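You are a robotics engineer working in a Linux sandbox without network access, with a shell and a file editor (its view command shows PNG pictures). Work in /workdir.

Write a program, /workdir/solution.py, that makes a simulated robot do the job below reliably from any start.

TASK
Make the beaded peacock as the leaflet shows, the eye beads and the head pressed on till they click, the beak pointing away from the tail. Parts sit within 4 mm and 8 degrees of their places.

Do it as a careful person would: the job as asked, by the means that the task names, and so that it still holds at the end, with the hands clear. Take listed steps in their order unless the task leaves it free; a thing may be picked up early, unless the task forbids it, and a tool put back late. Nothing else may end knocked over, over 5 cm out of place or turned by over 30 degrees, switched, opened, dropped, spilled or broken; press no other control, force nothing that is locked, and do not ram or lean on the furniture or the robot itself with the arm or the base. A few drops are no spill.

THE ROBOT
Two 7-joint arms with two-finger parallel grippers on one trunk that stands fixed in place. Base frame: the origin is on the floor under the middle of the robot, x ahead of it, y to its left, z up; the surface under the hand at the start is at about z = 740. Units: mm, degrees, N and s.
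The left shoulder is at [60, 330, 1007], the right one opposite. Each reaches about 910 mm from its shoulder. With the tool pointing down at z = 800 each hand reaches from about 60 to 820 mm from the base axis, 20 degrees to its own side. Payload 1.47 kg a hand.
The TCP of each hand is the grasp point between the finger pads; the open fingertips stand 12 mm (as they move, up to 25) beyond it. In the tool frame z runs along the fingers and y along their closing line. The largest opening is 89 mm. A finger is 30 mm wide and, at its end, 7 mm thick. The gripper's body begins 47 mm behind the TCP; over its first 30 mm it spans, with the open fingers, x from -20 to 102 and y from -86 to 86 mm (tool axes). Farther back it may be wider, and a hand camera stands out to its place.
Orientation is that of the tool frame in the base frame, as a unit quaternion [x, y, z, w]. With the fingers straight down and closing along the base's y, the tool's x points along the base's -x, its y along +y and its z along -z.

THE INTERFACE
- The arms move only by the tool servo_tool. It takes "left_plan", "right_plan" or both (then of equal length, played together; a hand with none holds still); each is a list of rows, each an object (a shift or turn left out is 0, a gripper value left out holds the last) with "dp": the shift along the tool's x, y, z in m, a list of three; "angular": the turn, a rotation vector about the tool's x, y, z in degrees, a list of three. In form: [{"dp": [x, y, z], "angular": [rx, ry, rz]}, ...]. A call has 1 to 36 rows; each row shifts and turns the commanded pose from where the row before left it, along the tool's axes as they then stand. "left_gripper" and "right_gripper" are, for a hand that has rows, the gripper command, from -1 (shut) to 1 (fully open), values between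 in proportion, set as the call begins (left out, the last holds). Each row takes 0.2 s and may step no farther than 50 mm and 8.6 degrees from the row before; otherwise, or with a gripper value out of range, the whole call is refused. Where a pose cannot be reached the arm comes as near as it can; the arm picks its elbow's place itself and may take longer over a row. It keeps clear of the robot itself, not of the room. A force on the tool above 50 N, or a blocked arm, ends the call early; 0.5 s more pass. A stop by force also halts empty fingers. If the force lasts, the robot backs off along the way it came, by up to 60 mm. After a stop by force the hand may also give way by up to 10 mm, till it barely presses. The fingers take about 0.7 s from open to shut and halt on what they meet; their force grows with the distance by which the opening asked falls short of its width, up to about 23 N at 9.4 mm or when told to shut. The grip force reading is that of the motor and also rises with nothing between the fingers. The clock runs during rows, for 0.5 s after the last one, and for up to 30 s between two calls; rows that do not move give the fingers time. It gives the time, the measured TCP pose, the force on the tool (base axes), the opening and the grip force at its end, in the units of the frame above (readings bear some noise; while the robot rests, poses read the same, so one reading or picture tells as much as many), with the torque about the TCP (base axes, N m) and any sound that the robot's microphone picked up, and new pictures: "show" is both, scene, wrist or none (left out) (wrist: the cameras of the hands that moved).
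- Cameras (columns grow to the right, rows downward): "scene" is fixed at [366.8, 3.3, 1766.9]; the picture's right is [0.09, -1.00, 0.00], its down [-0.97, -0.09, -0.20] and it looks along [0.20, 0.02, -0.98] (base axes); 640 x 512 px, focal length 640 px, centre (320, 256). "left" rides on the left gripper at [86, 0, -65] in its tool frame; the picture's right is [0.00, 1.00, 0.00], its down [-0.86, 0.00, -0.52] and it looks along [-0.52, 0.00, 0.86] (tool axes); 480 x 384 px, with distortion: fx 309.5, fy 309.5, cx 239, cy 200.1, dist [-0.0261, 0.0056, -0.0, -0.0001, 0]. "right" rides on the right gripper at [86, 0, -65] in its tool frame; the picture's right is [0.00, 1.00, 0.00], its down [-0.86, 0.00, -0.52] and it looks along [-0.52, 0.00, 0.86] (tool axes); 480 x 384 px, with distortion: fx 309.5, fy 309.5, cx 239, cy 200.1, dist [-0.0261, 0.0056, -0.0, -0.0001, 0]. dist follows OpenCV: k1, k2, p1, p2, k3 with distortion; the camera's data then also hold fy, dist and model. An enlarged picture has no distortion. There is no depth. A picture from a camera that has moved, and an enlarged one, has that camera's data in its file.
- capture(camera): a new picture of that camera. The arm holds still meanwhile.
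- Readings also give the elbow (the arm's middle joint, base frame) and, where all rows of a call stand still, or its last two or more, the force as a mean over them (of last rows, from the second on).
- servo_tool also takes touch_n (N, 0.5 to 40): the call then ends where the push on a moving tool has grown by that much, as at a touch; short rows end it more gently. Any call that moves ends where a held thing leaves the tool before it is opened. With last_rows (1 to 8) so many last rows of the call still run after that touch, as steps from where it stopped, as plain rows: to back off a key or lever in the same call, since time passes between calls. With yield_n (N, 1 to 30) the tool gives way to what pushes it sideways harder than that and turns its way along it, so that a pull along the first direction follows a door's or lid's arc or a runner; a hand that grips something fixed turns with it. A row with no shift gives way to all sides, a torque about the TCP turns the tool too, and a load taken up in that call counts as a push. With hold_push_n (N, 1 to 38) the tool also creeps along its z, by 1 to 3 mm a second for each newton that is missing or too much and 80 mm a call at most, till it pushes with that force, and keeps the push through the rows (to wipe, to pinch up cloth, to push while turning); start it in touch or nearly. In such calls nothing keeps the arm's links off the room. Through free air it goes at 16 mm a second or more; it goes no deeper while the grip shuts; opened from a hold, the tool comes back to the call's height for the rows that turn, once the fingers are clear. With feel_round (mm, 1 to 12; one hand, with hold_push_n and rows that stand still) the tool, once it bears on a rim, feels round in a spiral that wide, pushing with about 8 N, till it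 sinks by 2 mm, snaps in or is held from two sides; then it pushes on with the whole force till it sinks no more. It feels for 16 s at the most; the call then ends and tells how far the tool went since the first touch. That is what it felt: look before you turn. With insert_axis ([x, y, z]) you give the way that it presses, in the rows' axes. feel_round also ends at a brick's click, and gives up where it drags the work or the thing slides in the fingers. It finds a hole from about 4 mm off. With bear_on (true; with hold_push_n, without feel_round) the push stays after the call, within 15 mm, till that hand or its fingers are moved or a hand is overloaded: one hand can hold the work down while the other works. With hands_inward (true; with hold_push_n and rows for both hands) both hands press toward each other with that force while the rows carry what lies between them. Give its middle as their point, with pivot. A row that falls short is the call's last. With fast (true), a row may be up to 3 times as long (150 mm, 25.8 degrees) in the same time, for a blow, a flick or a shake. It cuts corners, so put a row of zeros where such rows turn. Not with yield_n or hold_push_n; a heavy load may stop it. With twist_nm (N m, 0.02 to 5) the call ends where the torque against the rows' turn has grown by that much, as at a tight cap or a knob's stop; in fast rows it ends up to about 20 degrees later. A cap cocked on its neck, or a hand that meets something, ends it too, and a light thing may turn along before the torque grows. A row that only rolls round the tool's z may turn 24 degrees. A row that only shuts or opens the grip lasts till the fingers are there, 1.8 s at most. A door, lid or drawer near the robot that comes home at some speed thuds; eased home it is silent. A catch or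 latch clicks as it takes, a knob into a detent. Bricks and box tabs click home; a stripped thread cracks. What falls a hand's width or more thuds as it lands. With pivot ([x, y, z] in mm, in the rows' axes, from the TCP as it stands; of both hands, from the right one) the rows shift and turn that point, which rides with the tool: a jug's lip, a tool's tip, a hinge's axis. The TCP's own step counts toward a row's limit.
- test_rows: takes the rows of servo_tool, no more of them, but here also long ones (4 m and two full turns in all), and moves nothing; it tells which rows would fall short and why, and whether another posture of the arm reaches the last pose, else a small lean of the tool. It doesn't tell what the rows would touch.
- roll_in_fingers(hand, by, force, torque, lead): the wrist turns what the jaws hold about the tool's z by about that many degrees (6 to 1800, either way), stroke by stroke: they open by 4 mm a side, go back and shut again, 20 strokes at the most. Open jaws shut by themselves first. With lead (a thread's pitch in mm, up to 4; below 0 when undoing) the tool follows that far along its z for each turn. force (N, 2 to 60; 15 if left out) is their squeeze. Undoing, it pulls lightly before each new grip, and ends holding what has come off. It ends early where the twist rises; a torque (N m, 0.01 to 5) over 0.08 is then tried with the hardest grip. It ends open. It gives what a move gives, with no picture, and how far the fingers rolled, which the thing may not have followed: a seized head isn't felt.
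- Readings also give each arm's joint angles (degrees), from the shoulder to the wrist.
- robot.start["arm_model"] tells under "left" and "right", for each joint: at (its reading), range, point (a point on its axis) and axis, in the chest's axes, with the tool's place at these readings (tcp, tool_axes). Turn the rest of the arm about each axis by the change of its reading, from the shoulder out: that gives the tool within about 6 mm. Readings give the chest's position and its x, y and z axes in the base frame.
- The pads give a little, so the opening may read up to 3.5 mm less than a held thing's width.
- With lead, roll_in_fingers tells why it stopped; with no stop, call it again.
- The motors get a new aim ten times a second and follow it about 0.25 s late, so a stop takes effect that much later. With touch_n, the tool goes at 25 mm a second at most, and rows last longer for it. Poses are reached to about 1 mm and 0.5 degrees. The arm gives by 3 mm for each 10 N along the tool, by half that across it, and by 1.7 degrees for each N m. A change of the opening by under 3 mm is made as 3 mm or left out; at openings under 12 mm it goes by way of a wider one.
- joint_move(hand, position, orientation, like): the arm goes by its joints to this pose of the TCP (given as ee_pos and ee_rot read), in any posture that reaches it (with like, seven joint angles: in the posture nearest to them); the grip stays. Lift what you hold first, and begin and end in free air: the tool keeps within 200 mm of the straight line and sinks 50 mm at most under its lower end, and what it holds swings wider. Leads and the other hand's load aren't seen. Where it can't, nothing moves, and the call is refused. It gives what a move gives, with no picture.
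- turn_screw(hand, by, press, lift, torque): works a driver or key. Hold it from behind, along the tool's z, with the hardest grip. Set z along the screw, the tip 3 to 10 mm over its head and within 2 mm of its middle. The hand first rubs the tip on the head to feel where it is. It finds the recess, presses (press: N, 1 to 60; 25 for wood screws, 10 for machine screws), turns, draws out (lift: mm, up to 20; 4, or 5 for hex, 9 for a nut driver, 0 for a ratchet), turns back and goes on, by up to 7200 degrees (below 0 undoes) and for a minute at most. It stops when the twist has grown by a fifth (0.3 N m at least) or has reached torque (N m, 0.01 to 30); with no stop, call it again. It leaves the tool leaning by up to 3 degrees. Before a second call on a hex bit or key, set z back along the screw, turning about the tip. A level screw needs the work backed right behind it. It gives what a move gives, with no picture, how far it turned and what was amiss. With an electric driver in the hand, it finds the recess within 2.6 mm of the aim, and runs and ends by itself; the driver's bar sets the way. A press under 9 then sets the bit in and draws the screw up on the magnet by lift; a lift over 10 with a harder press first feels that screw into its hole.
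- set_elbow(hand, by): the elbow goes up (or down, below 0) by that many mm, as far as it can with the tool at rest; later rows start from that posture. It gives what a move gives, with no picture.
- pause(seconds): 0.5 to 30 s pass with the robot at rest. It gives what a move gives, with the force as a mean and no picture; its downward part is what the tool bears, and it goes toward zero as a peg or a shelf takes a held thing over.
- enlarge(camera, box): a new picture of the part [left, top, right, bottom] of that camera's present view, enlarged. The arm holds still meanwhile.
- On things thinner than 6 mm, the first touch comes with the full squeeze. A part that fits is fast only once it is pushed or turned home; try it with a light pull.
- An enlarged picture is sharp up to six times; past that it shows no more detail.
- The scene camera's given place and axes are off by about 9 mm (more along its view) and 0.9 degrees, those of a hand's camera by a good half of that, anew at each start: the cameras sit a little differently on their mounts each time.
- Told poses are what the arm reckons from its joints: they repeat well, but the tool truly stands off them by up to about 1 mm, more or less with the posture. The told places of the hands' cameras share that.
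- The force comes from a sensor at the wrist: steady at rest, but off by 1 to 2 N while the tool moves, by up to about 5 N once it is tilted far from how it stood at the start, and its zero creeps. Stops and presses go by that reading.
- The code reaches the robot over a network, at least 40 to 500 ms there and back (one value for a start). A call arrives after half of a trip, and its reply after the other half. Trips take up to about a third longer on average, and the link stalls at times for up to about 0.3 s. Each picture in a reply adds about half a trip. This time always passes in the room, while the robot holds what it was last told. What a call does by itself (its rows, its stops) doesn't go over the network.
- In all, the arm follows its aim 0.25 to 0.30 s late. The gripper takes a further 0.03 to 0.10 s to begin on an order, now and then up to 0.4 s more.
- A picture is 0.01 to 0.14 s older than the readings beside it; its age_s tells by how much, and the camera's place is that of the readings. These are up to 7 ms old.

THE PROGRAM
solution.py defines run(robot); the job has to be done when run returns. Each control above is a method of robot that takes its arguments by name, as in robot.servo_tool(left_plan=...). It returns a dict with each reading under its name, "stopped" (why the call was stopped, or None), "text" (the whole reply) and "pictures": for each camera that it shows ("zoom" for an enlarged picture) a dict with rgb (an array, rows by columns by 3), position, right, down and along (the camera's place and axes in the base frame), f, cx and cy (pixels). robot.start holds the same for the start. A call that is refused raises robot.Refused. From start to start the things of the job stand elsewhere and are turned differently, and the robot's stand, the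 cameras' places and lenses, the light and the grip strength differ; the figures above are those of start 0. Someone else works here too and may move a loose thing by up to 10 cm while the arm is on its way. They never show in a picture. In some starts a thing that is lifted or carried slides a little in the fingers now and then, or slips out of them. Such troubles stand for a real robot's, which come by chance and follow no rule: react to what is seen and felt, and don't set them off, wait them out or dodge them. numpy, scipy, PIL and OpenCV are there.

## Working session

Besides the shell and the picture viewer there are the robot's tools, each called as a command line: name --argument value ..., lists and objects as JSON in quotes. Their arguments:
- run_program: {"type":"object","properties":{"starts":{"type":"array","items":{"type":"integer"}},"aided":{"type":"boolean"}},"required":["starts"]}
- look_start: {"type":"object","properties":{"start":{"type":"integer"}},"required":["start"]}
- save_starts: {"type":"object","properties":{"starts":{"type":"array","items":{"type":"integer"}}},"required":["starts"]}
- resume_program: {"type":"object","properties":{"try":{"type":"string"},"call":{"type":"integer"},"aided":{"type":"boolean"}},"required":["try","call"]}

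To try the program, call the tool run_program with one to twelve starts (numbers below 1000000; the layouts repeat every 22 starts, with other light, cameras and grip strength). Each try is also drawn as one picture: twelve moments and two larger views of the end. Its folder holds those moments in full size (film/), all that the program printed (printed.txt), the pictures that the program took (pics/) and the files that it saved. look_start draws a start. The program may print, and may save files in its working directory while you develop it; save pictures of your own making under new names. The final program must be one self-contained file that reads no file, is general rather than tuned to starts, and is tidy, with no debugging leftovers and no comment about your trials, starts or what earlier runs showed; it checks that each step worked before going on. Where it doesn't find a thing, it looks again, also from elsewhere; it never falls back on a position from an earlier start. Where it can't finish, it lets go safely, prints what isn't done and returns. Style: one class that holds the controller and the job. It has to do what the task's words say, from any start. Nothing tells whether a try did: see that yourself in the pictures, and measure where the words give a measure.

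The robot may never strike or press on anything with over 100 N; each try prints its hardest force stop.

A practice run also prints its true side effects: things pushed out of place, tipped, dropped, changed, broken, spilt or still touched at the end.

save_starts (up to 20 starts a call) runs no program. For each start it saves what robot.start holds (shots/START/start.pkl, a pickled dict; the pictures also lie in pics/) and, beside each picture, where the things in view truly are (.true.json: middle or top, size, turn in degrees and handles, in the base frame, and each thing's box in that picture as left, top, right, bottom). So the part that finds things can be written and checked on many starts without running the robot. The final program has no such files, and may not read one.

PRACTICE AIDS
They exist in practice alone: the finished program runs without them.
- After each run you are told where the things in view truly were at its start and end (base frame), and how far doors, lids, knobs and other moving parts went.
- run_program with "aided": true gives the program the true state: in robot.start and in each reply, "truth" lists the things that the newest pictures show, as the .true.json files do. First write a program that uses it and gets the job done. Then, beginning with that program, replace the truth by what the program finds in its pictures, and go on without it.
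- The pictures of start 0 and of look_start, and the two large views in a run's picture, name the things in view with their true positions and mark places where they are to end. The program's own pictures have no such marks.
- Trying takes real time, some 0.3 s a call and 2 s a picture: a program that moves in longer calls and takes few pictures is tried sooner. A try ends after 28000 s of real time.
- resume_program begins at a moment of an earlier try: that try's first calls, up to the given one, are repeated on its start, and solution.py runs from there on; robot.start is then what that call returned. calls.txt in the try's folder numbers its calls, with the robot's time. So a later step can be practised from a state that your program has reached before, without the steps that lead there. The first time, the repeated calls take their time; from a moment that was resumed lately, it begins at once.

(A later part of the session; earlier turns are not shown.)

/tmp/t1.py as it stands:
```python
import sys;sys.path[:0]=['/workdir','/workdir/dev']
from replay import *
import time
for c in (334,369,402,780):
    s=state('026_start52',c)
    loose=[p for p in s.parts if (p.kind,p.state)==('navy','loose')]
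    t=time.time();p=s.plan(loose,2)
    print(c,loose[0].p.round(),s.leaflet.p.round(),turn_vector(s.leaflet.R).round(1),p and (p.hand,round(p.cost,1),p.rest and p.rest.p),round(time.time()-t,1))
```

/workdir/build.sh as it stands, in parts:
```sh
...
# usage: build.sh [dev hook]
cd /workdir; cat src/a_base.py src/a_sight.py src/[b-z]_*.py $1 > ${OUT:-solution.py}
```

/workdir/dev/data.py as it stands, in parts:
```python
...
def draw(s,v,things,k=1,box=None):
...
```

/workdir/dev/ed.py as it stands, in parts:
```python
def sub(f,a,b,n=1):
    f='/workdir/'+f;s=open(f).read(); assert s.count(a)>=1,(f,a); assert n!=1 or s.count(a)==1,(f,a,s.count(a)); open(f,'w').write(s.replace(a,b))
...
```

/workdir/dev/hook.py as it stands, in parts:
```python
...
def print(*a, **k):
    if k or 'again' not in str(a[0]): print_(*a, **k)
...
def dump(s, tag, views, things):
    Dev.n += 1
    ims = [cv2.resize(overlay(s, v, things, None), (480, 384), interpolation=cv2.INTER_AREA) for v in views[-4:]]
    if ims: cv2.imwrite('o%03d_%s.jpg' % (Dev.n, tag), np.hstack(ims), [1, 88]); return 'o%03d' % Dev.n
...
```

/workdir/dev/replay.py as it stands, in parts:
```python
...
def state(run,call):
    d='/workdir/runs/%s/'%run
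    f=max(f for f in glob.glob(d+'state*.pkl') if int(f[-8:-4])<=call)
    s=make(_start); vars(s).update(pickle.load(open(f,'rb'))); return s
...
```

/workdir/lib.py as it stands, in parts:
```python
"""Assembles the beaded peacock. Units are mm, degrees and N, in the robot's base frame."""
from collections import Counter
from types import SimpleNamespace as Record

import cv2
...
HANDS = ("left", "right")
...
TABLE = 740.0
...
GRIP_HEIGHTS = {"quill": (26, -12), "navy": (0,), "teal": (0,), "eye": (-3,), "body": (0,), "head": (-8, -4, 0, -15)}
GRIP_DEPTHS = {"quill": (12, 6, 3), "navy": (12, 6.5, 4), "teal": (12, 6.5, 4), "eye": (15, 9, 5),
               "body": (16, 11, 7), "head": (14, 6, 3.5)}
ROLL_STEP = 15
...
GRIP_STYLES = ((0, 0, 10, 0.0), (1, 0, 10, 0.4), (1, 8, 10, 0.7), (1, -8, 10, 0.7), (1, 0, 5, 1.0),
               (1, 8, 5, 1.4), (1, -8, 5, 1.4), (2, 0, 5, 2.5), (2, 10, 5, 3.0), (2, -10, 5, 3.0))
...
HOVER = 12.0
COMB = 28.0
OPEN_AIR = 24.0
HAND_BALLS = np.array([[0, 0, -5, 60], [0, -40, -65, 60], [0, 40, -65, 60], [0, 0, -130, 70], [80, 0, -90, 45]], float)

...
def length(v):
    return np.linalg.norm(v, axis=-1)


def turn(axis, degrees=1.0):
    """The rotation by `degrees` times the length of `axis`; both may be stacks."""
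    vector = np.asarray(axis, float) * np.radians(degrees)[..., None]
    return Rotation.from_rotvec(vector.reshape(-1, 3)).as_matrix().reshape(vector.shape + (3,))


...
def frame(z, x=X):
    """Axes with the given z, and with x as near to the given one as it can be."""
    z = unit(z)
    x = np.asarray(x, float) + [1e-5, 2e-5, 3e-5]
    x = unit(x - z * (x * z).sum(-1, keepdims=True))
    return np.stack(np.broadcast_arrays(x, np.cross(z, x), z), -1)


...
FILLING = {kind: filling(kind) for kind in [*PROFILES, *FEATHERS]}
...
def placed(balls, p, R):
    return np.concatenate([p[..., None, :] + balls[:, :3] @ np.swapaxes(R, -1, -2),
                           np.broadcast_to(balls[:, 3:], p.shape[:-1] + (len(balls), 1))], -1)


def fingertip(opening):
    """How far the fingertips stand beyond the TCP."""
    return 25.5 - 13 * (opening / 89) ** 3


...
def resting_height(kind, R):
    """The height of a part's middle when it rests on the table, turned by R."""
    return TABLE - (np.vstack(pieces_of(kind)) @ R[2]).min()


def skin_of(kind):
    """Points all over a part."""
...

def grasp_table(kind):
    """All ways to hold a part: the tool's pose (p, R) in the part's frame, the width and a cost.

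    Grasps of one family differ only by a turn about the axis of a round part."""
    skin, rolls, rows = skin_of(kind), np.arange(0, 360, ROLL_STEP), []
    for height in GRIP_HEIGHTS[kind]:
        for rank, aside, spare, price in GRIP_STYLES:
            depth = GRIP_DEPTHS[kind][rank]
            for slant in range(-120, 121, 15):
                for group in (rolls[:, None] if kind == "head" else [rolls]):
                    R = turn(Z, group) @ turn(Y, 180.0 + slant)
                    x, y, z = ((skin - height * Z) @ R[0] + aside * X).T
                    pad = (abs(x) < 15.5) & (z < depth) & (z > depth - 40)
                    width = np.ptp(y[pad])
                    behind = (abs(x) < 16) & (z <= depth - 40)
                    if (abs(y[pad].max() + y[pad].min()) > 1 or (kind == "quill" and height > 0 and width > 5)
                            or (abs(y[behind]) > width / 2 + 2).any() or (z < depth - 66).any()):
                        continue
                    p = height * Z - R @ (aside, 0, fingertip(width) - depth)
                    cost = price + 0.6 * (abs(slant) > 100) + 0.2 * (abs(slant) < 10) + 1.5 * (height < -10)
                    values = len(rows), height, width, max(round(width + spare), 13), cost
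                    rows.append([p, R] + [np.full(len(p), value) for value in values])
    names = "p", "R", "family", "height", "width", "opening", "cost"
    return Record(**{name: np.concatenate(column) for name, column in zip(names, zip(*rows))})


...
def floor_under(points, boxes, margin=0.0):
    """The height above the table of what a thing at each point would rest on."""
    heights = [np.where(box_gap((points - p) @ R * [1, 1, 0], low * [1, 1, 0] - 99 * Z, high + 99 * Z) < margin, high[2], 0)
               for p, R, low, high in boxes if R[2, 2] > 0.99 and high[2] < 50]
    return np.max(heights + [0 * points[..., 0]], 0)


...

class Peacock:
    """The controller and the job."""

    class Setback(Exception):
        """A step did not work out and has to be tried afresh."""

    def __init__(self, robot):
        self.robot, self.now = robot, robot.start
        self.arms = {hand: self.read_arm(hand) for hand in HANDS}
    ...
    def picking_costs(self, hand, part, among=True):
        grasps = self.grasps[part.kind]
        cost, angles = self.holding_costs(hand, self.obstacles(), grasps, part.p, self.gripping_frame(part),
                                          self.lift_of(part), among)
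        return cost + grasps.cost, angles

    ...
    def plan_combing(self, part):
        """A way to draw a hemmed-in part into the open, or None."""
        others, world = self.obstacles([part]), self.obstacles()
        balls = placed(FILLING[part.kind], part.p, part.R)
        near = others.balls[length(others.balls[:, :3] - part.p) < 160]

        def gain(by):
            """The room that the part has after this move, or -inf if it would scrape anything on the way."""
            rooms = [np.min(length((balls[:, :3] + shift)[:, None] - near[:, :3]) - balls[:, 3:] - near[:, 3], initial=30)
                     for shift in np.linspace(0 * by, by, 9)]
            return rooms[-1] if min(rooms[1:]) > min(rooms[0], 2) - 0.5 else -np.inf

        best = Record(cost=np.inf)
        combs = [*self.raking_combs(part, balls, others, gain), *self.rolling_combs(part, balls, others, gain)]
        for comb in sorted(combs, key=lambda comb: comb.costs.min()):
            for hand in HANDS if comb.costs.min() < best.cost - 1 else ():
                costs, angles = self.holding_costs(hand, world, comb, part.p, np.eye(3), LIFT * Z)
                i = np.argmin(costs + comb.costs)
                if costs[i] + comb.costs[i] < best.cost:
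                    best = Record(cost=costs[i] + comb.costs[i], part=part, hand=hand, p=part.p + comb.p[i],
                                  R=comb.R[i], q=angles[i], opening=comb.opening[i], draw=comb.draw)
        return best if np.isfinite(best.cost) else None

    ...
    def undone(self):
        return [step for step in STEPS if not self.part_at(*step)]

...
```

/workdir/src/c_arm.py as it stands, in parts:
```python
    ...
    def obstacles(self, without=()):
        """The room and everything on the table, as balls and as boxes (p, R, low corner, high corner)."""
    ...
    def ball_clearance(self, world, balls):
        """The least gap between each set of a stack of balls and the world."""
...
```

```bash
cd /workdir && cat > /tmp/t2.py <<'E'
import sys;sys.path[:0]=['/workdir','/workdir/dev']
from replay import *
import time
s=state('026_start52',334)
s.parts=[p for p in s.parts if p.state=='set']
s.bad_poses=[]
print(s.corner,s.leaflet.p)
kind=sys.argv[1]
for yaw_ in (0,90):
  print('yaw',yaw_,'rows x, columns y',list(range(500,-501,-100)))
  for x in (800,830,860,890,920):
    row=[]
    for y in range(500,-501,-100):
        R=frame(turn(Z,float(yaw_))@X,Z)
        part=Record(kind=kind,p=np.array([x,y,resting_height(kind,R)]),R=R,state='loose',rests=0)
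        s.parts.append(part)
        c=s.picking_costs('left' if y>0 else 'right',part)[0].min()
        s.parts.pop()
        row.append('%4.1f'%c)
    print(x,*row,flush=True)
E
time python3 /tmp/t2.py navy
```

```text
[1089.2 -699.3  740. ] [860.   0. 740.]
yaw 0 rows x, columns y [500, 400, 300, 200, 100, 0, -100, -200, -300, -400, -500]
800  4.8  4.7  4.7  4.7  6.0  inf  inf  4.7  4.7  4.7  4.8
830  6.0  5.9  5.5  inf  7.0  inf  inf  6.0  5.5  5.9  6.0
860  6.4  6.0  6.0  inf  inf  inf  inf  inf  6.0  6.0  6.4
890  inf  inf  7.7  inf  inf  inf  inf  inf  7.7  inf  inf
920  inf  inf  inf  inf  inf  inf  inf  inf  inf  inf  inf
yaw 90 rows x, columns y [500, 400, 300, 200, 100, 0, -100, -200, -300, -400, -500]
800  inf  inf  inf  inf  inf  inf  inf  inf  inf  inf  inf
830  inf  inf  inf  inf  inf  inf  inf  inf  inf  inf  inf
860  inf  inf  inf  inf  inf  inf  inf  inf  inf  inf  inf
890  inf  inf  inf  inf  inf  inf  inf  inf  inf  inf  inf
920  inf  inf  inf  inf  inf  inf  inf  inf  inf  inf  inf
real	0m12.953s
user	0m11.125s
sys	0m0.126s
```

```bash
cd /workdir && cat > /tmp/e2.py <<'E'
import sys;sys.path[:0]=['/workdir/dev']
from ed import *
import re
f='/workdir/src/a_base.py';s=open(f).read()
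a=s.index('def grasp_table');b=s.index('class Peacock') if 'class Peacock' in s else len(s)
new='''def grasp_table(kind):
    """All ways to hold a part: the tool's pose (p, R) in the part's frame, the width and a cost.

    Grasps of one family differ only by a turn about the axis of a round part. A bead may also be held
    end to end, which serves to fetch it from where it lies awkwardly."""
    skin, rolls, rows = skin_of(kind), np.arange(0, 360, ROLL_STEP), []
    holds = [(height, slant, 0.0) for height in GRIP_HEIGHTS[kind] for slant in range(-120, 121, 15)]
    holds += [(0, 90, spin) for spin in (90.0, -90.0) if kind not in ("quill", "head")]
    groups = rolls[:, None] if kind == "head" else [rolls]
    for (height, slant, spin), (rank, aside, spare, price), group in product(holds, GRIP_STYLES, groups):
        R, depth = turn(Z, group) @ turn(Y, 180.0 + slant) @ turn(Z, spin), GRIP_DEPTHS[kind][rank]
        x, y, z = ((skin - height * Z) @ R[0] + aside * X).T
        pad, behind = (abs(x) < 15.5) & (z < depth) & (z > depth - 40), (abs(x) < 16) & (z <= depth - 40)
        width = np.ptp(y[pad])
        if (abs(y[pad].max() + y[pad].min()) > 1 or (kind == "quill" and height > 0 and width > 5)
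                or (abs(y[behind]) > width / 2 + 2).any() or (z < depth - 66).any()):
            continue
        p = height * Z - R @ (aside, 0, fingertip(width) - depth)
        cost = price + 0.6 * (abs(slant) > 100) + 0.2 * (abs(slant) < 10) + 1.5 * (height < -10) + 3 * bool(spin)
        values = len(rows), height, width, max(round(width + spare), 13), cost
        rows.append([p, R] + [np.full(len(p), value) for value in values])
    names = "p", "R", "family", "height", "width", "opening", "cost"
    return Record(**{name: np.concatenate(column) for name, column in zip(names, zip(*rows))})
'''
open(f,'w').write(s[:a]+new+s[b:])
sub('src/a_base.py','from collections import Counter\n','from collections import Counter\nfrom itertools import product\n')
sub('src/d_plan.py','''            """The room that the part has after this move, or -inf if it would scrape anything on the way."""
            rooms = [np.min(length((balls[:, :3] + shift)[:, None] - near[:, :3]) - balls[:, 3:] - near[:, 3], initial=30)
                     for shift in np.linspace(0 * by, by, 9)]
            return rooms[-1] if min(rooms[1:]) > min(rooms[0], 2) - 0.5 else -np.inf
''','''            """The room that the part has after this move, and how much nearer it comes if it is far away;
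            -inf if it would scrape anything on the way."""
            moved = balls[:, None, :3] + np.linspace(0 * by, by, 9)[:, None, None]
            rooms = (length(moved - near[:, :3]) - balls[:, 3:] - near[:, 3]).min((1, 2), initial=30)
            before, after = (max(length(part.p + shift - shoulders).min(), EASY_REACH) for shift in (0, by))
            return rooms[-1] + 2 * (before - after) if rooms[1:].min() > min(rooms[0], 2) - 0.5 else -np.inf
''')
sub('src/d_plan.py','''        near = others.balls[length(others.balls[:, :3] - part.p) < 160]
''','''        near = others.balls[length(others.balls[:, :3] - part.p) < 160]
        shoulders = np.array([arm.points[0] for arm in self.arms.values()])
''')
sub('src/a_base.py','COMB = 28.0\n','COMB = 28.0\nEASY_REACH = 750.0\n')
E
python3 /tmp/e2.py; tail -3 src/a_base.py; head -5 src/a_sight.py; OUT=lib.py ./build.sh; python3 /tmp/t1.py; python3 /tmp/t2.py navy
```

```text
        rows.append([p, R] + [np.full(len(p), value) for value in values])
    names = "p", "R", "family", "height", "width", "opening", "cost"
    return Record(**{name: np.concatenate(column) for name, column in zip(names, zip(*rows))})


# -------------------------------------------------------------------- pictures

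def eye_skin(heights, angles):
334 [837. 256. 749.] [860.   0. 740.] [0. 0. 4.] ('left', np.float64(15.4), array([440. ,   0. , 749.2])) 8.8
369 [855. 256. 749.] [860.  -6. 740.] [0. 0. 4.] ('left', np.float64(6.0), None) 3.7
402 [866. 254. 749.] [860.  -2. 740.] [0. 0. 4.] ('left', np.float64(6.1), None) 3.4
780 [869. 251. 749.] [858.   4. 740.] [0. 0. 4.] None 4.4
[1089.2 -699.3  740. ] [860.   0. 740.]
yaw 0 rows x, columns y [500, 400, 300, 200, 100, 0, -100, -200, -300, -400, -500]
800  4.8  4.7  4.7  4.7  6.0  inf  inf  4.7  4.7  4.7  4.8
830  6.0  5.9  5.5  inf  7.0  inf  inf  6.0  5.5  5.9  6.0
860  6.4  6.0  6.0  inf  inf  inf  inf  inf  6.0  6.0  6.4
890  inf  inf  7.7  inf  inf  inf  inf  inf  7.7  inf  inf
920  inf  inf  inf  inf  inf  inf  inf  inf  inf  inf  inf
yaw 90 rows x, columns y [500, 400, 300, 200, 100, 0, -100, -200, -300, -400, -500]
800  6.6  6.4  6.4  6.4  9.5  inf  inf  6.4  6.4  6.4  6.5
830  9.5  7.7  7.3  9.5  9.6  inf  inf  9.5  7.3  7.7  9.5
860  9.5  9.5  9.5  inf  inf  inf  inf  9.5  9.5  9.5  9.5
890  9.6  9.5  9.5  inf  inf  inf  inf  inf  9.5  9.5  9.6
920  inf  9.6  9.5  inf  inf  inf  inf  inf  9.5  9.6 10.7
```

```bash
cd /workdir && cat > /tmp/t3.py <<'E'
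import sys;sys.path[:0]=['/workdir','/workdir/dev']
from replay import *
import time
rng=np.random.default_rng(int(sys.argv[1]))
files=[f for f in glob.glob('/workdir/runs/02[256]_start*/state*.pkl')]
n=0;t0=time.time();tally=Counter()
while time.time()-t0<500:
    f=files[rng.integers(len(files))]; run=f.split('/')[-2]
    if run in('026_start52',) and int(f[-8:-4])>320: continue
    s=state(run,int(f[-8:-4])); s.bad_poses=[]
    if not s.undone(): continue
    kind,slot=s.undone()[0]
    loose=[p for p in s.parts if (p.kind,p.state)==(kind,'loose')]
    if not loose: continue
    part=loose[rng.integers(len(loose))]
    w=s.obstacles([part]); p0=part.p
    if part.R[2,2]>.6 and (kind=='quill' or rng.random()<.4):
        part.R=turn(Z,rng.uniform(0,360))@frame(X,Z)@turn(Z,59.0)
    for _ in range(30):
        d=turn(Z,rng.uniform(0,360))@X*rng.uniform(50,100)
        part.p=p0+d; part.p[2]=resting_height(kind,part.R); part.p[2]+=floor_under(part.p[None]*[1,1,0]+(TABLE+20)*Z,w.boxes)[0]
        if s.ball_clearance(w,placed(FILLING[kind],part.p+2*Z,part.R)[None])[0]>0 and part.p[2]<775: break
    else: continue
    c=min(s.picking_costs(h,part)[0].min() for h in HANDS)
    tally[kind]+=1
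    if np.isfinite(c): continue
    cb=s.plan_combing(part)
    tally['comb' if cb else 'none']+=1
    print(run,f[-8:-4],kind,part.p.round(),part.R[:,2].round(1),'leaflet',s.leaflet.p.round(),cb and (cb.hand,round(cb.cost,1),cb.draw.round(),round(cb.opening)),flush=True)
    pickle.dump((run,int(f[-8:-4]),[i for i,q in enumerate(s.parts) if q is part][0],part.p,part.R),open('/tmp/case_%s_%d.pkl'%(sys.argv[1],tally['comb']+tally['none']),'wb'))
print(tally)
E
(python3 /tmp/t3.py 1 > /tmp/o1.txt 2>&1 & python3 /tmp/t3.py 2 > /tmp/o2.txt 2>&1; wait); cat /tmp/o1.txt /tmp/o2.txt | cut -c1-190
```

```text
026_start51 0396 eye [ 679. -254.  754.] [-0.1 -1.   0.1] leaflet [768.  22. 740.] ('right', np.float64(0.3), array([ 7., 27., -0.]), 50)
026_start54 0338 teal [646. 227. 758.] [0.7 0.7 0. ] leaflet [742.  34. 740.] ('left', np.float64(-1.1), array([ 34., -34.,   0.]), 27)
026_start56 0543 eye [ 863. -265.  753.] [ 0.6  0.8 -0.1] leaflet [850. -10. 740.] ('right', np.float64(-20.4), array([-41.,  24.,  -0.]), 36)
026_start52 0202 quill [818. 117. 746.] [-0.6  0.8  0. ] leaflet [860.   0. 740.] ('left', np.float64(-9.8), array([-12.,  46.,  -0.]), 65)
022_start23 0688 head [ 525. -262.  749.] [-0.6  0.8  0. ] leaflet [798. -42. 740.] ('right', np.float64(-4.2), array([-41., -24.,   0.]), 41)
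025_start48 0076 quill [632. 240. 755.] [-0.2 -1.   0. ] leaflet [822.  -8. 740.] ('left', np.float64(-1.8), array([  0., -48.,   0.]), 65)
026_start56 0047 quill [689. 303. 755.] [ 0.4 -0.9  0. ] leaflet [850. -10. 740.] ('left', np.float64(1.5), array([-24., -14.,   0.]), 21)
022_start40 0072 quill [627. 230. 755.] [-0.1  1.   0. ] leaflet [804.  -6. 740.] ('left', np.float64(-3.1), array([ 7., 27., -0.]), 65)
022_start37 0236 quill [707. 303. 755.] [0.1 1.  0. ] leaflet [796.  34. 740.] None
022_start26 0158 quill [685.  47. 746.] [-1.   0.2  0. ] leaflet [820.  -2. 740.] ('right', np.float64(0.8), array([  0., -28.,   0.]), 28)
026_start56 0170 quill [784. 199. 746.] [0. 1. 0.] leaflet [850. -10. 740.] ('left', np.float64(-2.6), array([-7., 27., -0.]), 65)
026_start63 0194 navy [660. 293. 758.] [ 0.6 -0.8  0. ] leaflet [764. -32. 740.] ('left', np.float64(0.3), array([24., 41., -0.]), 31)
025_start53 0550 eye [ 535. -381.  753.] [-0.2 -1.  -0.1] leaflet [804.  50. 740.] ('right', np.float64(-5.7), array([-41., -24.,   0.]), 42)
025_start48 0111 quill [626. 207. 755.] [ 0. -1.  0.] leaflet [822.  -8. 740.] ('right', np.float64(-3.2), array([  7., -27.,   0.]), 65)
022_start40 0159 quill [656.  86. 770.] [-1.  -0.3  0. ] leaflet [804.  -2. 740.] None
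022_start26 0158 quill [741. 127. 746.] [-0. -1.  0.] leaflet [820.  -2. 740.] ('left', np.float64(12.2), array([  7., -27.,  -0.]), 65)
026_start75 0174 quill [762. 107. 746.] [-0.4 -0.9  0. ] leaflet [808.  48. 740.] ('right', np.float64(-13.2), array([-24.,  14.,  -0.]), 22)
022_start24 0043 quill [681. 311. 746.] [-0.4  0.9  0. ] leaflet [746.  34. 740.] None
022_start43 0474 eye [821.  -2. 753.] [ 0.7 -0.7 -0. ] leaflet [846. 182. 740.] ('right', np.float64(-20.1), array([-24.,  41.,  -0.]), 50)
022_start31 0045 quill [739. 189. 746.] [ 0.5 -0.9  0. ] leaflet [806.  44. 740.] ('left', np.float64(5.7), array([  7., -27.,  -0.]), 65)
026_start63 0259 navy [680. 363. 749.] [-0.7 -0.7  0. ] leaflet [764. -32. 740.] ('left', np.float64(-4.3), array([ 24., -41.,   0.]), 29)
025_start46 0201 quill [644.  95. 746.] [-1.  -0.1  0. ] leaflet [744.  32. 740.] ('left', np.float64(-4.9), array([  2., -22.,   0.]), 0)
022_start26 0043 quill [637.  51. 746.] [1.  0.1 0. ] leaflet [822. -14. 740.] None
026_start63 0101 quill [562. 311. 755.] [1.  0.1 0. ] leaflet [764. -32. 740.] None
025_start45 0336 navy [574.  84. 749.] [ 1.  -0.1  0. ] leaflet [798. -38. 740.] ('right', np.float64(1.6), array([24., 14., -0.]), 41)
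026_start56 0137 quill [788. 100. 746.] [0.4 0.9 0. ] leaflet [850. -10. 740.] ('left', np.float64(-7.8), array([-34., -34.,   0.]), 65)
025_start46 0166 quill [550. 195. 755.] [ 0.8 -0.6  0. ] leaflet [744.  32. 740.] ('left', np.float64(4.0), array([ 20., -20.,   0.]), 65)
022_start24 0286 navy [663. 216. 758.] [0.4 0.9 0. ] leaflet [746.  34. 740.] ('left', np.float64(-2.8), array([ 41., -24.,   0.]), 27)
025_start53 0133 quill [755. 121. 746.] [0.4 0.9 0. ] leaflet [804.  52. 740.] ('left', np.float64(2.6), array([  0., -28.,   0.]), 65)
022_start23 0075 quill [633. 250. 755.] [0.4 0.9 0. ] leaflet [798. -42. 740.] ('left', np.float64(1.7), array([-0., 28., -0.]), 65)
022_start43 0048 quill [747. 291. 773.] [0.8 0.5 0. ] leaflet [846. 182. 740.] None
022_start37 0737 eye [ 729. -177.  753.] [ 0.2  0.9 -0.3] leaflet [796.  32. 740.] ('right', np.float64(-4.2), array([ 24., -41.,   0.]), 43)
025_start65 0070 quill [790. 307. 746.] [0.5 0.9 0. ] leaflet [846. 182. 740.] ('left', np.float64(7.2), array([ 24., -14.,   0.]), 20)
026_start52 0171 quill [796. 191. 746.] [-0.2 -1.   0. ] leaflet [860.   0. 740.] None
022_start23 0166 quill [712. 147. 755.] [-0.3 -1.   0. ] leaflet [798. -42. 740.] ('left', np.float64(2.5), array([27., -7., -0.]), 20)
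Counter({'eye': 169, 'quill': 150, 'navy': 92, 'head': 85, 'teal': 80, 'body': 54, 'comb': 28, 'none': 7})
026_start54 0176 quill [540. 115. 755.] [0. 1. 0.] leaflet [742.  30. 740.] ('left', np.float64(1.7), array([ 7., 27., -0.]), 65)
022_start37 0531 teal [666. 204. 774.] [0.4 0.9 0. ] leaflet [796.  32. 740.] ('left', np.float64(-0.2), array([-41., -24.,   0.]), 40)
022_start37 0562 eye [534. -80. 753.] [ 0.5  0.8 -0.1] leaflet [796.  32. 740.] ('left', np.float64(-4.1), array([-41., -24.,   0.]), 48)
026_start51 0865 head [ 569. -199.  758.] [-1.  -0.1  0. ] leaflet [766.  22. 740.] ('right', np.float64(-1.7), array([20., 20., -0.]), 60)
025_start53 0044 quill [618. 259. 755.] [ 0.6 -0.8  0. ] leaflet [806.  42. 740.] ('right', np.float64(3.8), array([ 20., -20.,   0.]), 65)
022_start31 0073 quill [699. 350. 746.] [ 0.9 -0.5  0. ] leaflet [806.  44. 740.] ('left', np.float64(-1.6), array([48.,  0.,  0.]), 65)
026_start56 0456 eye [ 900. -324.  753.] [ 0.7  0.7 -0.1] leaflet [850. -10. 740.] ('right', np.float64(-17.4), array([-34.,  34.,  -0.]), 35)
025_start53 0044 quill [642. 325. 755.] [-0.8 -0.7  0. ] leaflet [806.  42. 740.] ('left', np.float64(5.9), array([-27.,  -7.,   0.]), 65)
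026_start63 0449 eye [ 621. -294.  763.] [-0.5 -0.9  0. ] leaflet [764. -32. 740.] ('right', np.float64(-0.1), array([27.,  7., -0.]), 43)
026_start56 0416 eye [ 801. -252.  754.] [-0.9 -0.3  0. ] leaflet [850. -10. 740.] ('right', np.float64(-1.7), array([-14.,  24.,  -0.]), 36)
025_start46 0109 quill [545. 168. 755.] [-0.5  0.9  0. ] leaflet [744.  32. 740.] None
025_start45 0617 eye [ 729. -297.  756.] [-0.8 -0.4  0.4] leaflet [798. -40. 740.] ('right', np.float64(-5.7), array([34., 34., -0.]), 48)
022_start23 0103 quill [633. 186. 755.] [0.6 0.8 0. ] leaflet [798. -42. 740.] None
022_start43 0474 eye [841. -81. 753.] [ 0.7  0.7 -0. ] leaflet [846. 182. 740.] ('right', np.float64(-13.3), array([-12., -46.,   0.]), 48)
025_start65 0045 quill [826. 432. 746.] [-0. -1.  0.] leaflet [846. 182. 740.] None
022_start43 0425 eye [ 870. -138.  754.] [0.7 0.8 0. ] leaflet [846. 182. 740.] ('right', np.float64(-17.5), array([-24., -41.,   0.]), 50)
022_start40 0133 quill [583. 156. 755.] [-1.   0.1  0. ] leaflet [804.  -2. 740.] ('left', np.float64(1.6), array([ 1., 22., -0.]), 0)
022_start43 0380 eye [863. -96. 754.] [0.7 0.8 0. ] leaflet [846. 182. 740.] ('right', np.float64(-14.1), array([-12., -46.,   0.]), 48)
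022_start28 0044 quill [655. 236. 755.] [0.2 1.  0. ] leaflet [808. -34. 740.] ('left', np.float64(0.9), array([-7., 27., -0.]), 65)
022_start28 0294 quill [565. 111. 746.] [-1.   0.1 -0. ] leaflet [808. -32. 740.] ('right', np.float64(-4.0), array([ -3., -42.,   0.]), 0)
025_start65 0045 quill [786. 298. 746.] [-0.2 -1.   0. ] leaflet [846. 182. 740.] None
026_start52 0137 quill [720. 161. 773.] [-0.6 -0.8  0. ] leaflet [860.   0. 740.] None
022_start24 0132 quill [675. 190. 746.] [ 0.1 -1.   0. ] leaflet [746.  34. 740.] ('left', np.float64(4.8), array([  0., -28.,  -0.]), 65)
026_start52 0240 navy [871. 238. 749.] [0.9 0.5 0. ] leaflet [860.   0. 740.] None
025_start57 0218 quill [671. 151. 746.] [ 1.  -0.3  0. ] leaflet [770. -10. 740.] None
022_start37 0333 navy [888. 473. 749.] [-0.8  0.6  0. ] leaflet [796.  34. 740.] ('left', np.float64(-16.7), array([-24., -41.,   0.]), 27)
022_start26 0667 head [ 588. -196.  749.] [ 0.8  0.6 -0. ] leaflet [820.  -2. 740.] ('right', np.float64(-3.3), array([34., 34., -0.]), 70)
022_start28 0425 quill [610. 155. 755.] [-1.  0.  0.] leaflet [808. -32. 740.] None
026_start51 0514 eye [ 686. -232.  753.] [ 0.9  0.4 -0.2] leaflet [768.  22. 740.] ('right', np.float64(-3.9), array([34., 34., -0.]), 48)
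022_start26 0724 head [461.  66. 749.] [0.8 0.6 0. ] leaflet [818.  -2. 740.] ('right', np.float64(-6.1), array([14., 24.,  0.]), 66)
022_start43 0425 eye [ 896. -107.  753.] [ 0.7 -0.7 -0. ] leaflet [846. 182. 740.] ('right', np.float64(-12.7), array([-34.,  34.,  -0.]), 51)
025_start53 0653 eye [ 709. -287.  753.] [-0.2  1.  -0.1] leaflet [804.  46. 740.] ('right', np.float64(-4.1), array([34., 34., -0.]), 40)
022_start43 0048 quill [792. 311. 746.] [-0.5 -0.9  0. ] leaflet [846. 182. 740.] ('left', np.float64(7.5), array([ 24., -14.,   0.]), 20)
025_start46 0433 teal [796. 276. 749.] [0.4 0.9 0. ] leaflet [744.  34. 740.] ('left', np.float64(-18.1), array([-46., -12.,   0.]), 37)
Counter({'quill': 182, 'eye': 159, 'navy': 75, 'head': 66, 'teal': 61, 'body': 53, 'comb': 26, 'none': 8})
```

```bash
cd /workdir && grep -h leans runs/026_start*/log.txt | cut -c1-130
```

```text
 660  1110 leans [-0.2, 0.9, 2.1, 2.9, 2.0] in-plane [-3.0, -3.0, -0.7, 2.6, 2.6] agree [0.82, 0.76, 0.56, 0.58, 0.52, 0.69] [629.
 701  1181 leans [-0.0, 0.9, -1.1, 1.8, 1.1] in-plane [-3.3, -2.8, -1.3, 2.7, 2.6] agree [0.83, 0.72, 0.58, 0.57, 0.5, 0.66] [629.
 742  1252 leans [0.3, 1.0, 1.8, 0.9, 0.5] in-plane [-2.9, -2.7, -1.1, 3.1, 3.0] agree [0.84, 0.73, 0.58, 0.56, 0.52, 0.67] [629.5
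 773  1307 leans [0.7, 0.4, -0.0, 0.9, 0.4] in-plane [-2.8, -2.4, -1.0, 2.8, 2.7] agree [0.83, 0.74, 0.6, 0.57, 0.48, 0.68] [629.4
 884  1506 leans [3.2, 0.7, -1.5, 2.1, 0.4] in-plane [-3.1, -2.9, -1.4, 3.1, 2.8] agree [0.77, 0.73, 0.54, 0.58, 0.55, 0.69] [629.
 918  1567 leans [0.6, 0.7, -1.6, 1.8, 0.5] in-plane [-3.3, -2.9, -1.6, 3.2, 3.2] agree [0.79, 0.75, 0.6, 0.62, 0.5, 0.66] [629.3,
 941  1610 leans [0.7, 0.7, -1.6, 1.8, 0.7] in-plane [-3.0, -2.5, -1.6, 3.1, 3.0] agree [0.8, 0.73, 0.6, 0.6, 0.48, 0.69] [629.0, 
 964  1653 leans [0.6, 0.6, -1.6, 1.6, 0.5] in-plane [-3.1, -2.8, -1.5, 3.0, 2.7] agree [0.78, 0.72, 0.61, 0.59, 0.51, 0.69] [629.
 606  1094 leans [-0.4, -1.3, -2.1, 0.7, -0.7] in-plane [-3.5, -2.6, -0.3, 2.5, 3.0] agree [0.74, 0.6, 0.54, 0.49, 0.55, 0.72] [61
 639  1153 leans [-0.3, 0.1, -2.0, 0.6, -0.6] in-plane [-3.8, -3.7, -2.2, 2.9, 3.3] agree [0.74, 0.61, 0.53, 0.49, 0.52, 0.65] [61
 664  1200 leans [-0.2, 0.1, 1.3, 0.5, -0.6] in-plane [-3.2, -2.4, -2.2, 2.6, 3.2] agree [0.73, 0.63, 0.59, 0.53, 0.49, 0.65] [610
 689  1244 leans [-0.2, 0.2, -0.6, 0.6, -0.5] in-plane [-3.5, -2.5, -2.3, 2.5, 3.1] agree [0.72, 0.65, 0.54, 0.5, 0.48, 0.67] [610
1185  2342 leans [-0.5, 0.1, -1.4, 0.4, -1.0] in-plane [-3.2, -2.5, -2.2, 2.7, 3.4] agree [0.66, 0.64, 0.52, 0.48, 0.52, 0.67] [61
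 609  1006 leans [-1.6, -1.9, -1.9, -1.9, -1.9] in-plane [-3.0, -2.9, 0.1, 2.6, 2.9] agree [0.84, 0.7, 0.65, 0.59, 0.51, 0.72] [53
 665  1091 leans [-1.3, 0.5, -1.9, -0.6, -1.2] in-plane [-3.0, -2.9, -1.1, 2.6, 2.8] agree [0.84, 0.7, 0.6, 0.59, 0.43, 0.74] [537
 705  1154 leans [-1.0, 0.3, -2.0, -0.8, -1.3] in-plane [-3.0, -2.9, -1.1, 2.6, 2.6] agree [0.84, 0.68, 0.57, 0.56, 0.45, 0.75] [5
 745  1216 leans [-1.0, 0.4, -0.1, -0.8, -0.6] in-plane [-2.9, -2.7, -1.0, 2.7, 2.6] agree [0.84, 0.69, 0.56, 0.56, 0.46, 0.73] [5
 860  1444 leans [-1.9, -0.9, -2.4, -2.7, -1.5] in-plane [-2.8, -2.8, -1.8, 2.5, 2.7] agree [0.79, 0.72, 0.61, 0.6, 0.53, 0.71] [5
 898  1503 leans [-0.0, -0.9, -0.7, -1.2, -1.7] in-plane [-2.9, -2.9, -1.8, 2.3, 2.6] agree [0.78, 0.72, 0.56, 0.58, 0.53, 0.73] [
 920  1538 leans [-0.1, -1.0, -0.8, -1.2, -0.6] in-plane [-3.0, -2.9, -1.8, 2.3, 2.5] agree [0.78, 0.72, 0.57, 0.54, 0.55, 0.72] [
 614  1240 leans [3.0, 2.9, -1.7, -2.0, -2.7] in-plane [-4.1, -3.3, -0.3, 3.2, 2.8] agree [0.81, 0.69, 0.49, 0.52, 0.54, 0.75] [69
 669  1344 leans [-0.7, 0.3, 0.3, -0.3, -1.6] in-plane [-3.3, -2.8, 2.7, 3.5, 3.3] agree [0.79, 0.72, 0.53, 0.54, 0.54, 0.7] [699.
 690  1387 leans [-0.7, 0.2, 0.4, -0.2, -1.4] in-plane [-3.1, -2.6, 2.9, 3.9, 3.6] agree [0.79, 0.7, 0.52, 0.57, 0.55, 0.71] [699.
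 711  1433 leans [-0.6, 0.4, 0.3, -0.2, -1.2] in-plane [-3.2, -2.7, 2.7, 3.8, 3.6] agree [0.8, 0.73, 0.56, 0.57, 0.58, 0.72] [699.
 844  1714 leans [-0.9, 0.5, 0.3, -1.8, -2.0] in-plane [-3.2, -3.0, 2.5, 3.2, 3.0] agree [0.76, 0.72, 0.54, 0.56, 0.51, 0.71] [698
 873  1774 leans [-0.9, 0.8, 0.2, -0.8, -1.3] in-plane [-3.3, -3.2, 2.2, 3.1, 3.1] agree [0.77, 0.69, 0.55, 0.55, 0.56, 0.7] [699.
 592  1116 leans [-1.4, 0.8, -0.9, 0.3, -0.7] in-plane [-3.4, -3.0, -2.7, 2.7, 3.4] agree [0.85, 0.73, 0.63, 0.53, 0.55, 0.64] [52
 617  1163 leans [-0.3, 0.9, -1.6, 0.4, -0.7] in-plane [-3.5, -3.2, -2.8, 2.7, 3.3] agree [0.86, 0.73, 0.57, 0.53, 0.56, 0.69] [52
 640  1206 leans [-0.5, 0.9, 0.9, 0.3, -0.8] in-plane [-3.4, -3.1, -3.0, 2.8, 3.4] agree [0.85, 0.75, 0.62, 0.54, 0.53, 0.65] [521
 740  1423 leans [-2.9, 0.8, 0.1, 0.3, -0.8] in-plane [-3.7, -3.6, -3.4, 2.8, 2.9] agree [0.79, 0.72, 0.59, 0.57, 0.57, 0.7] [520.
 765  1468 leans [-0.8, 0.8, -0.1, -0.3, -1.2] in-plane [-3.4, -3.3, -3.2, 2.4, 3.3] agree [0.8, 0.76, 0.58, 0.59, 0.56, 0.65] [52
 669  1287 leans [-2.0, -1.3, 1.3, -1.7, -2.5] in-plane [-3.7, -3.3, 0.9, 1.9, 2.9] agree [0.76, 0.61, 0.53, 0.54, 0.52, 0.71] [65
 729  1394 leans [-0.5, 0.4, -1.1, 0.0, 0.1] in-plane [-3.4, -2.9, 1.2, 2.2, 3.1] agree [0.77, 0.59, 0.52, 0.53, 0.52, 0.75] [657.
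 750  1436 leans [-0.8, 0.3, 1.5, -0.1, 0.2] in-plane [-3.5, -3.2, 1.0, 2.2, 3.1] agree [0.77, 0.57, 0.52, 0.52, 0.54, 0.72] [657.
 771  1477 leans [-0.7, 0.3, 1.5, -0.1, 0.1] in-plane [-3.8, -3.3, 1.0, 2.0, 3.0] agree [0.76, 0.59, 0.53, 0.53, 0.54, 0.74] [657.
 897  1703 leans [-2.4, 0.4, 1.9, -1.8, -1.7] in-plane [-4.0, -3.4, 1.3, 2.1, 2.9] agree [0.7, 0.54, 0.52, 0.55, 0.42, 0.71] [657.
 949  1796 leans [-0.5, 0.6, -1.4, 0.1, -1.2] in-plane [-3.6, -3.3, 1.4, 2.1, 3.2] agree [0.7, 0.55, 0.48, 0.52, 0.51, 0.71] [657.
```

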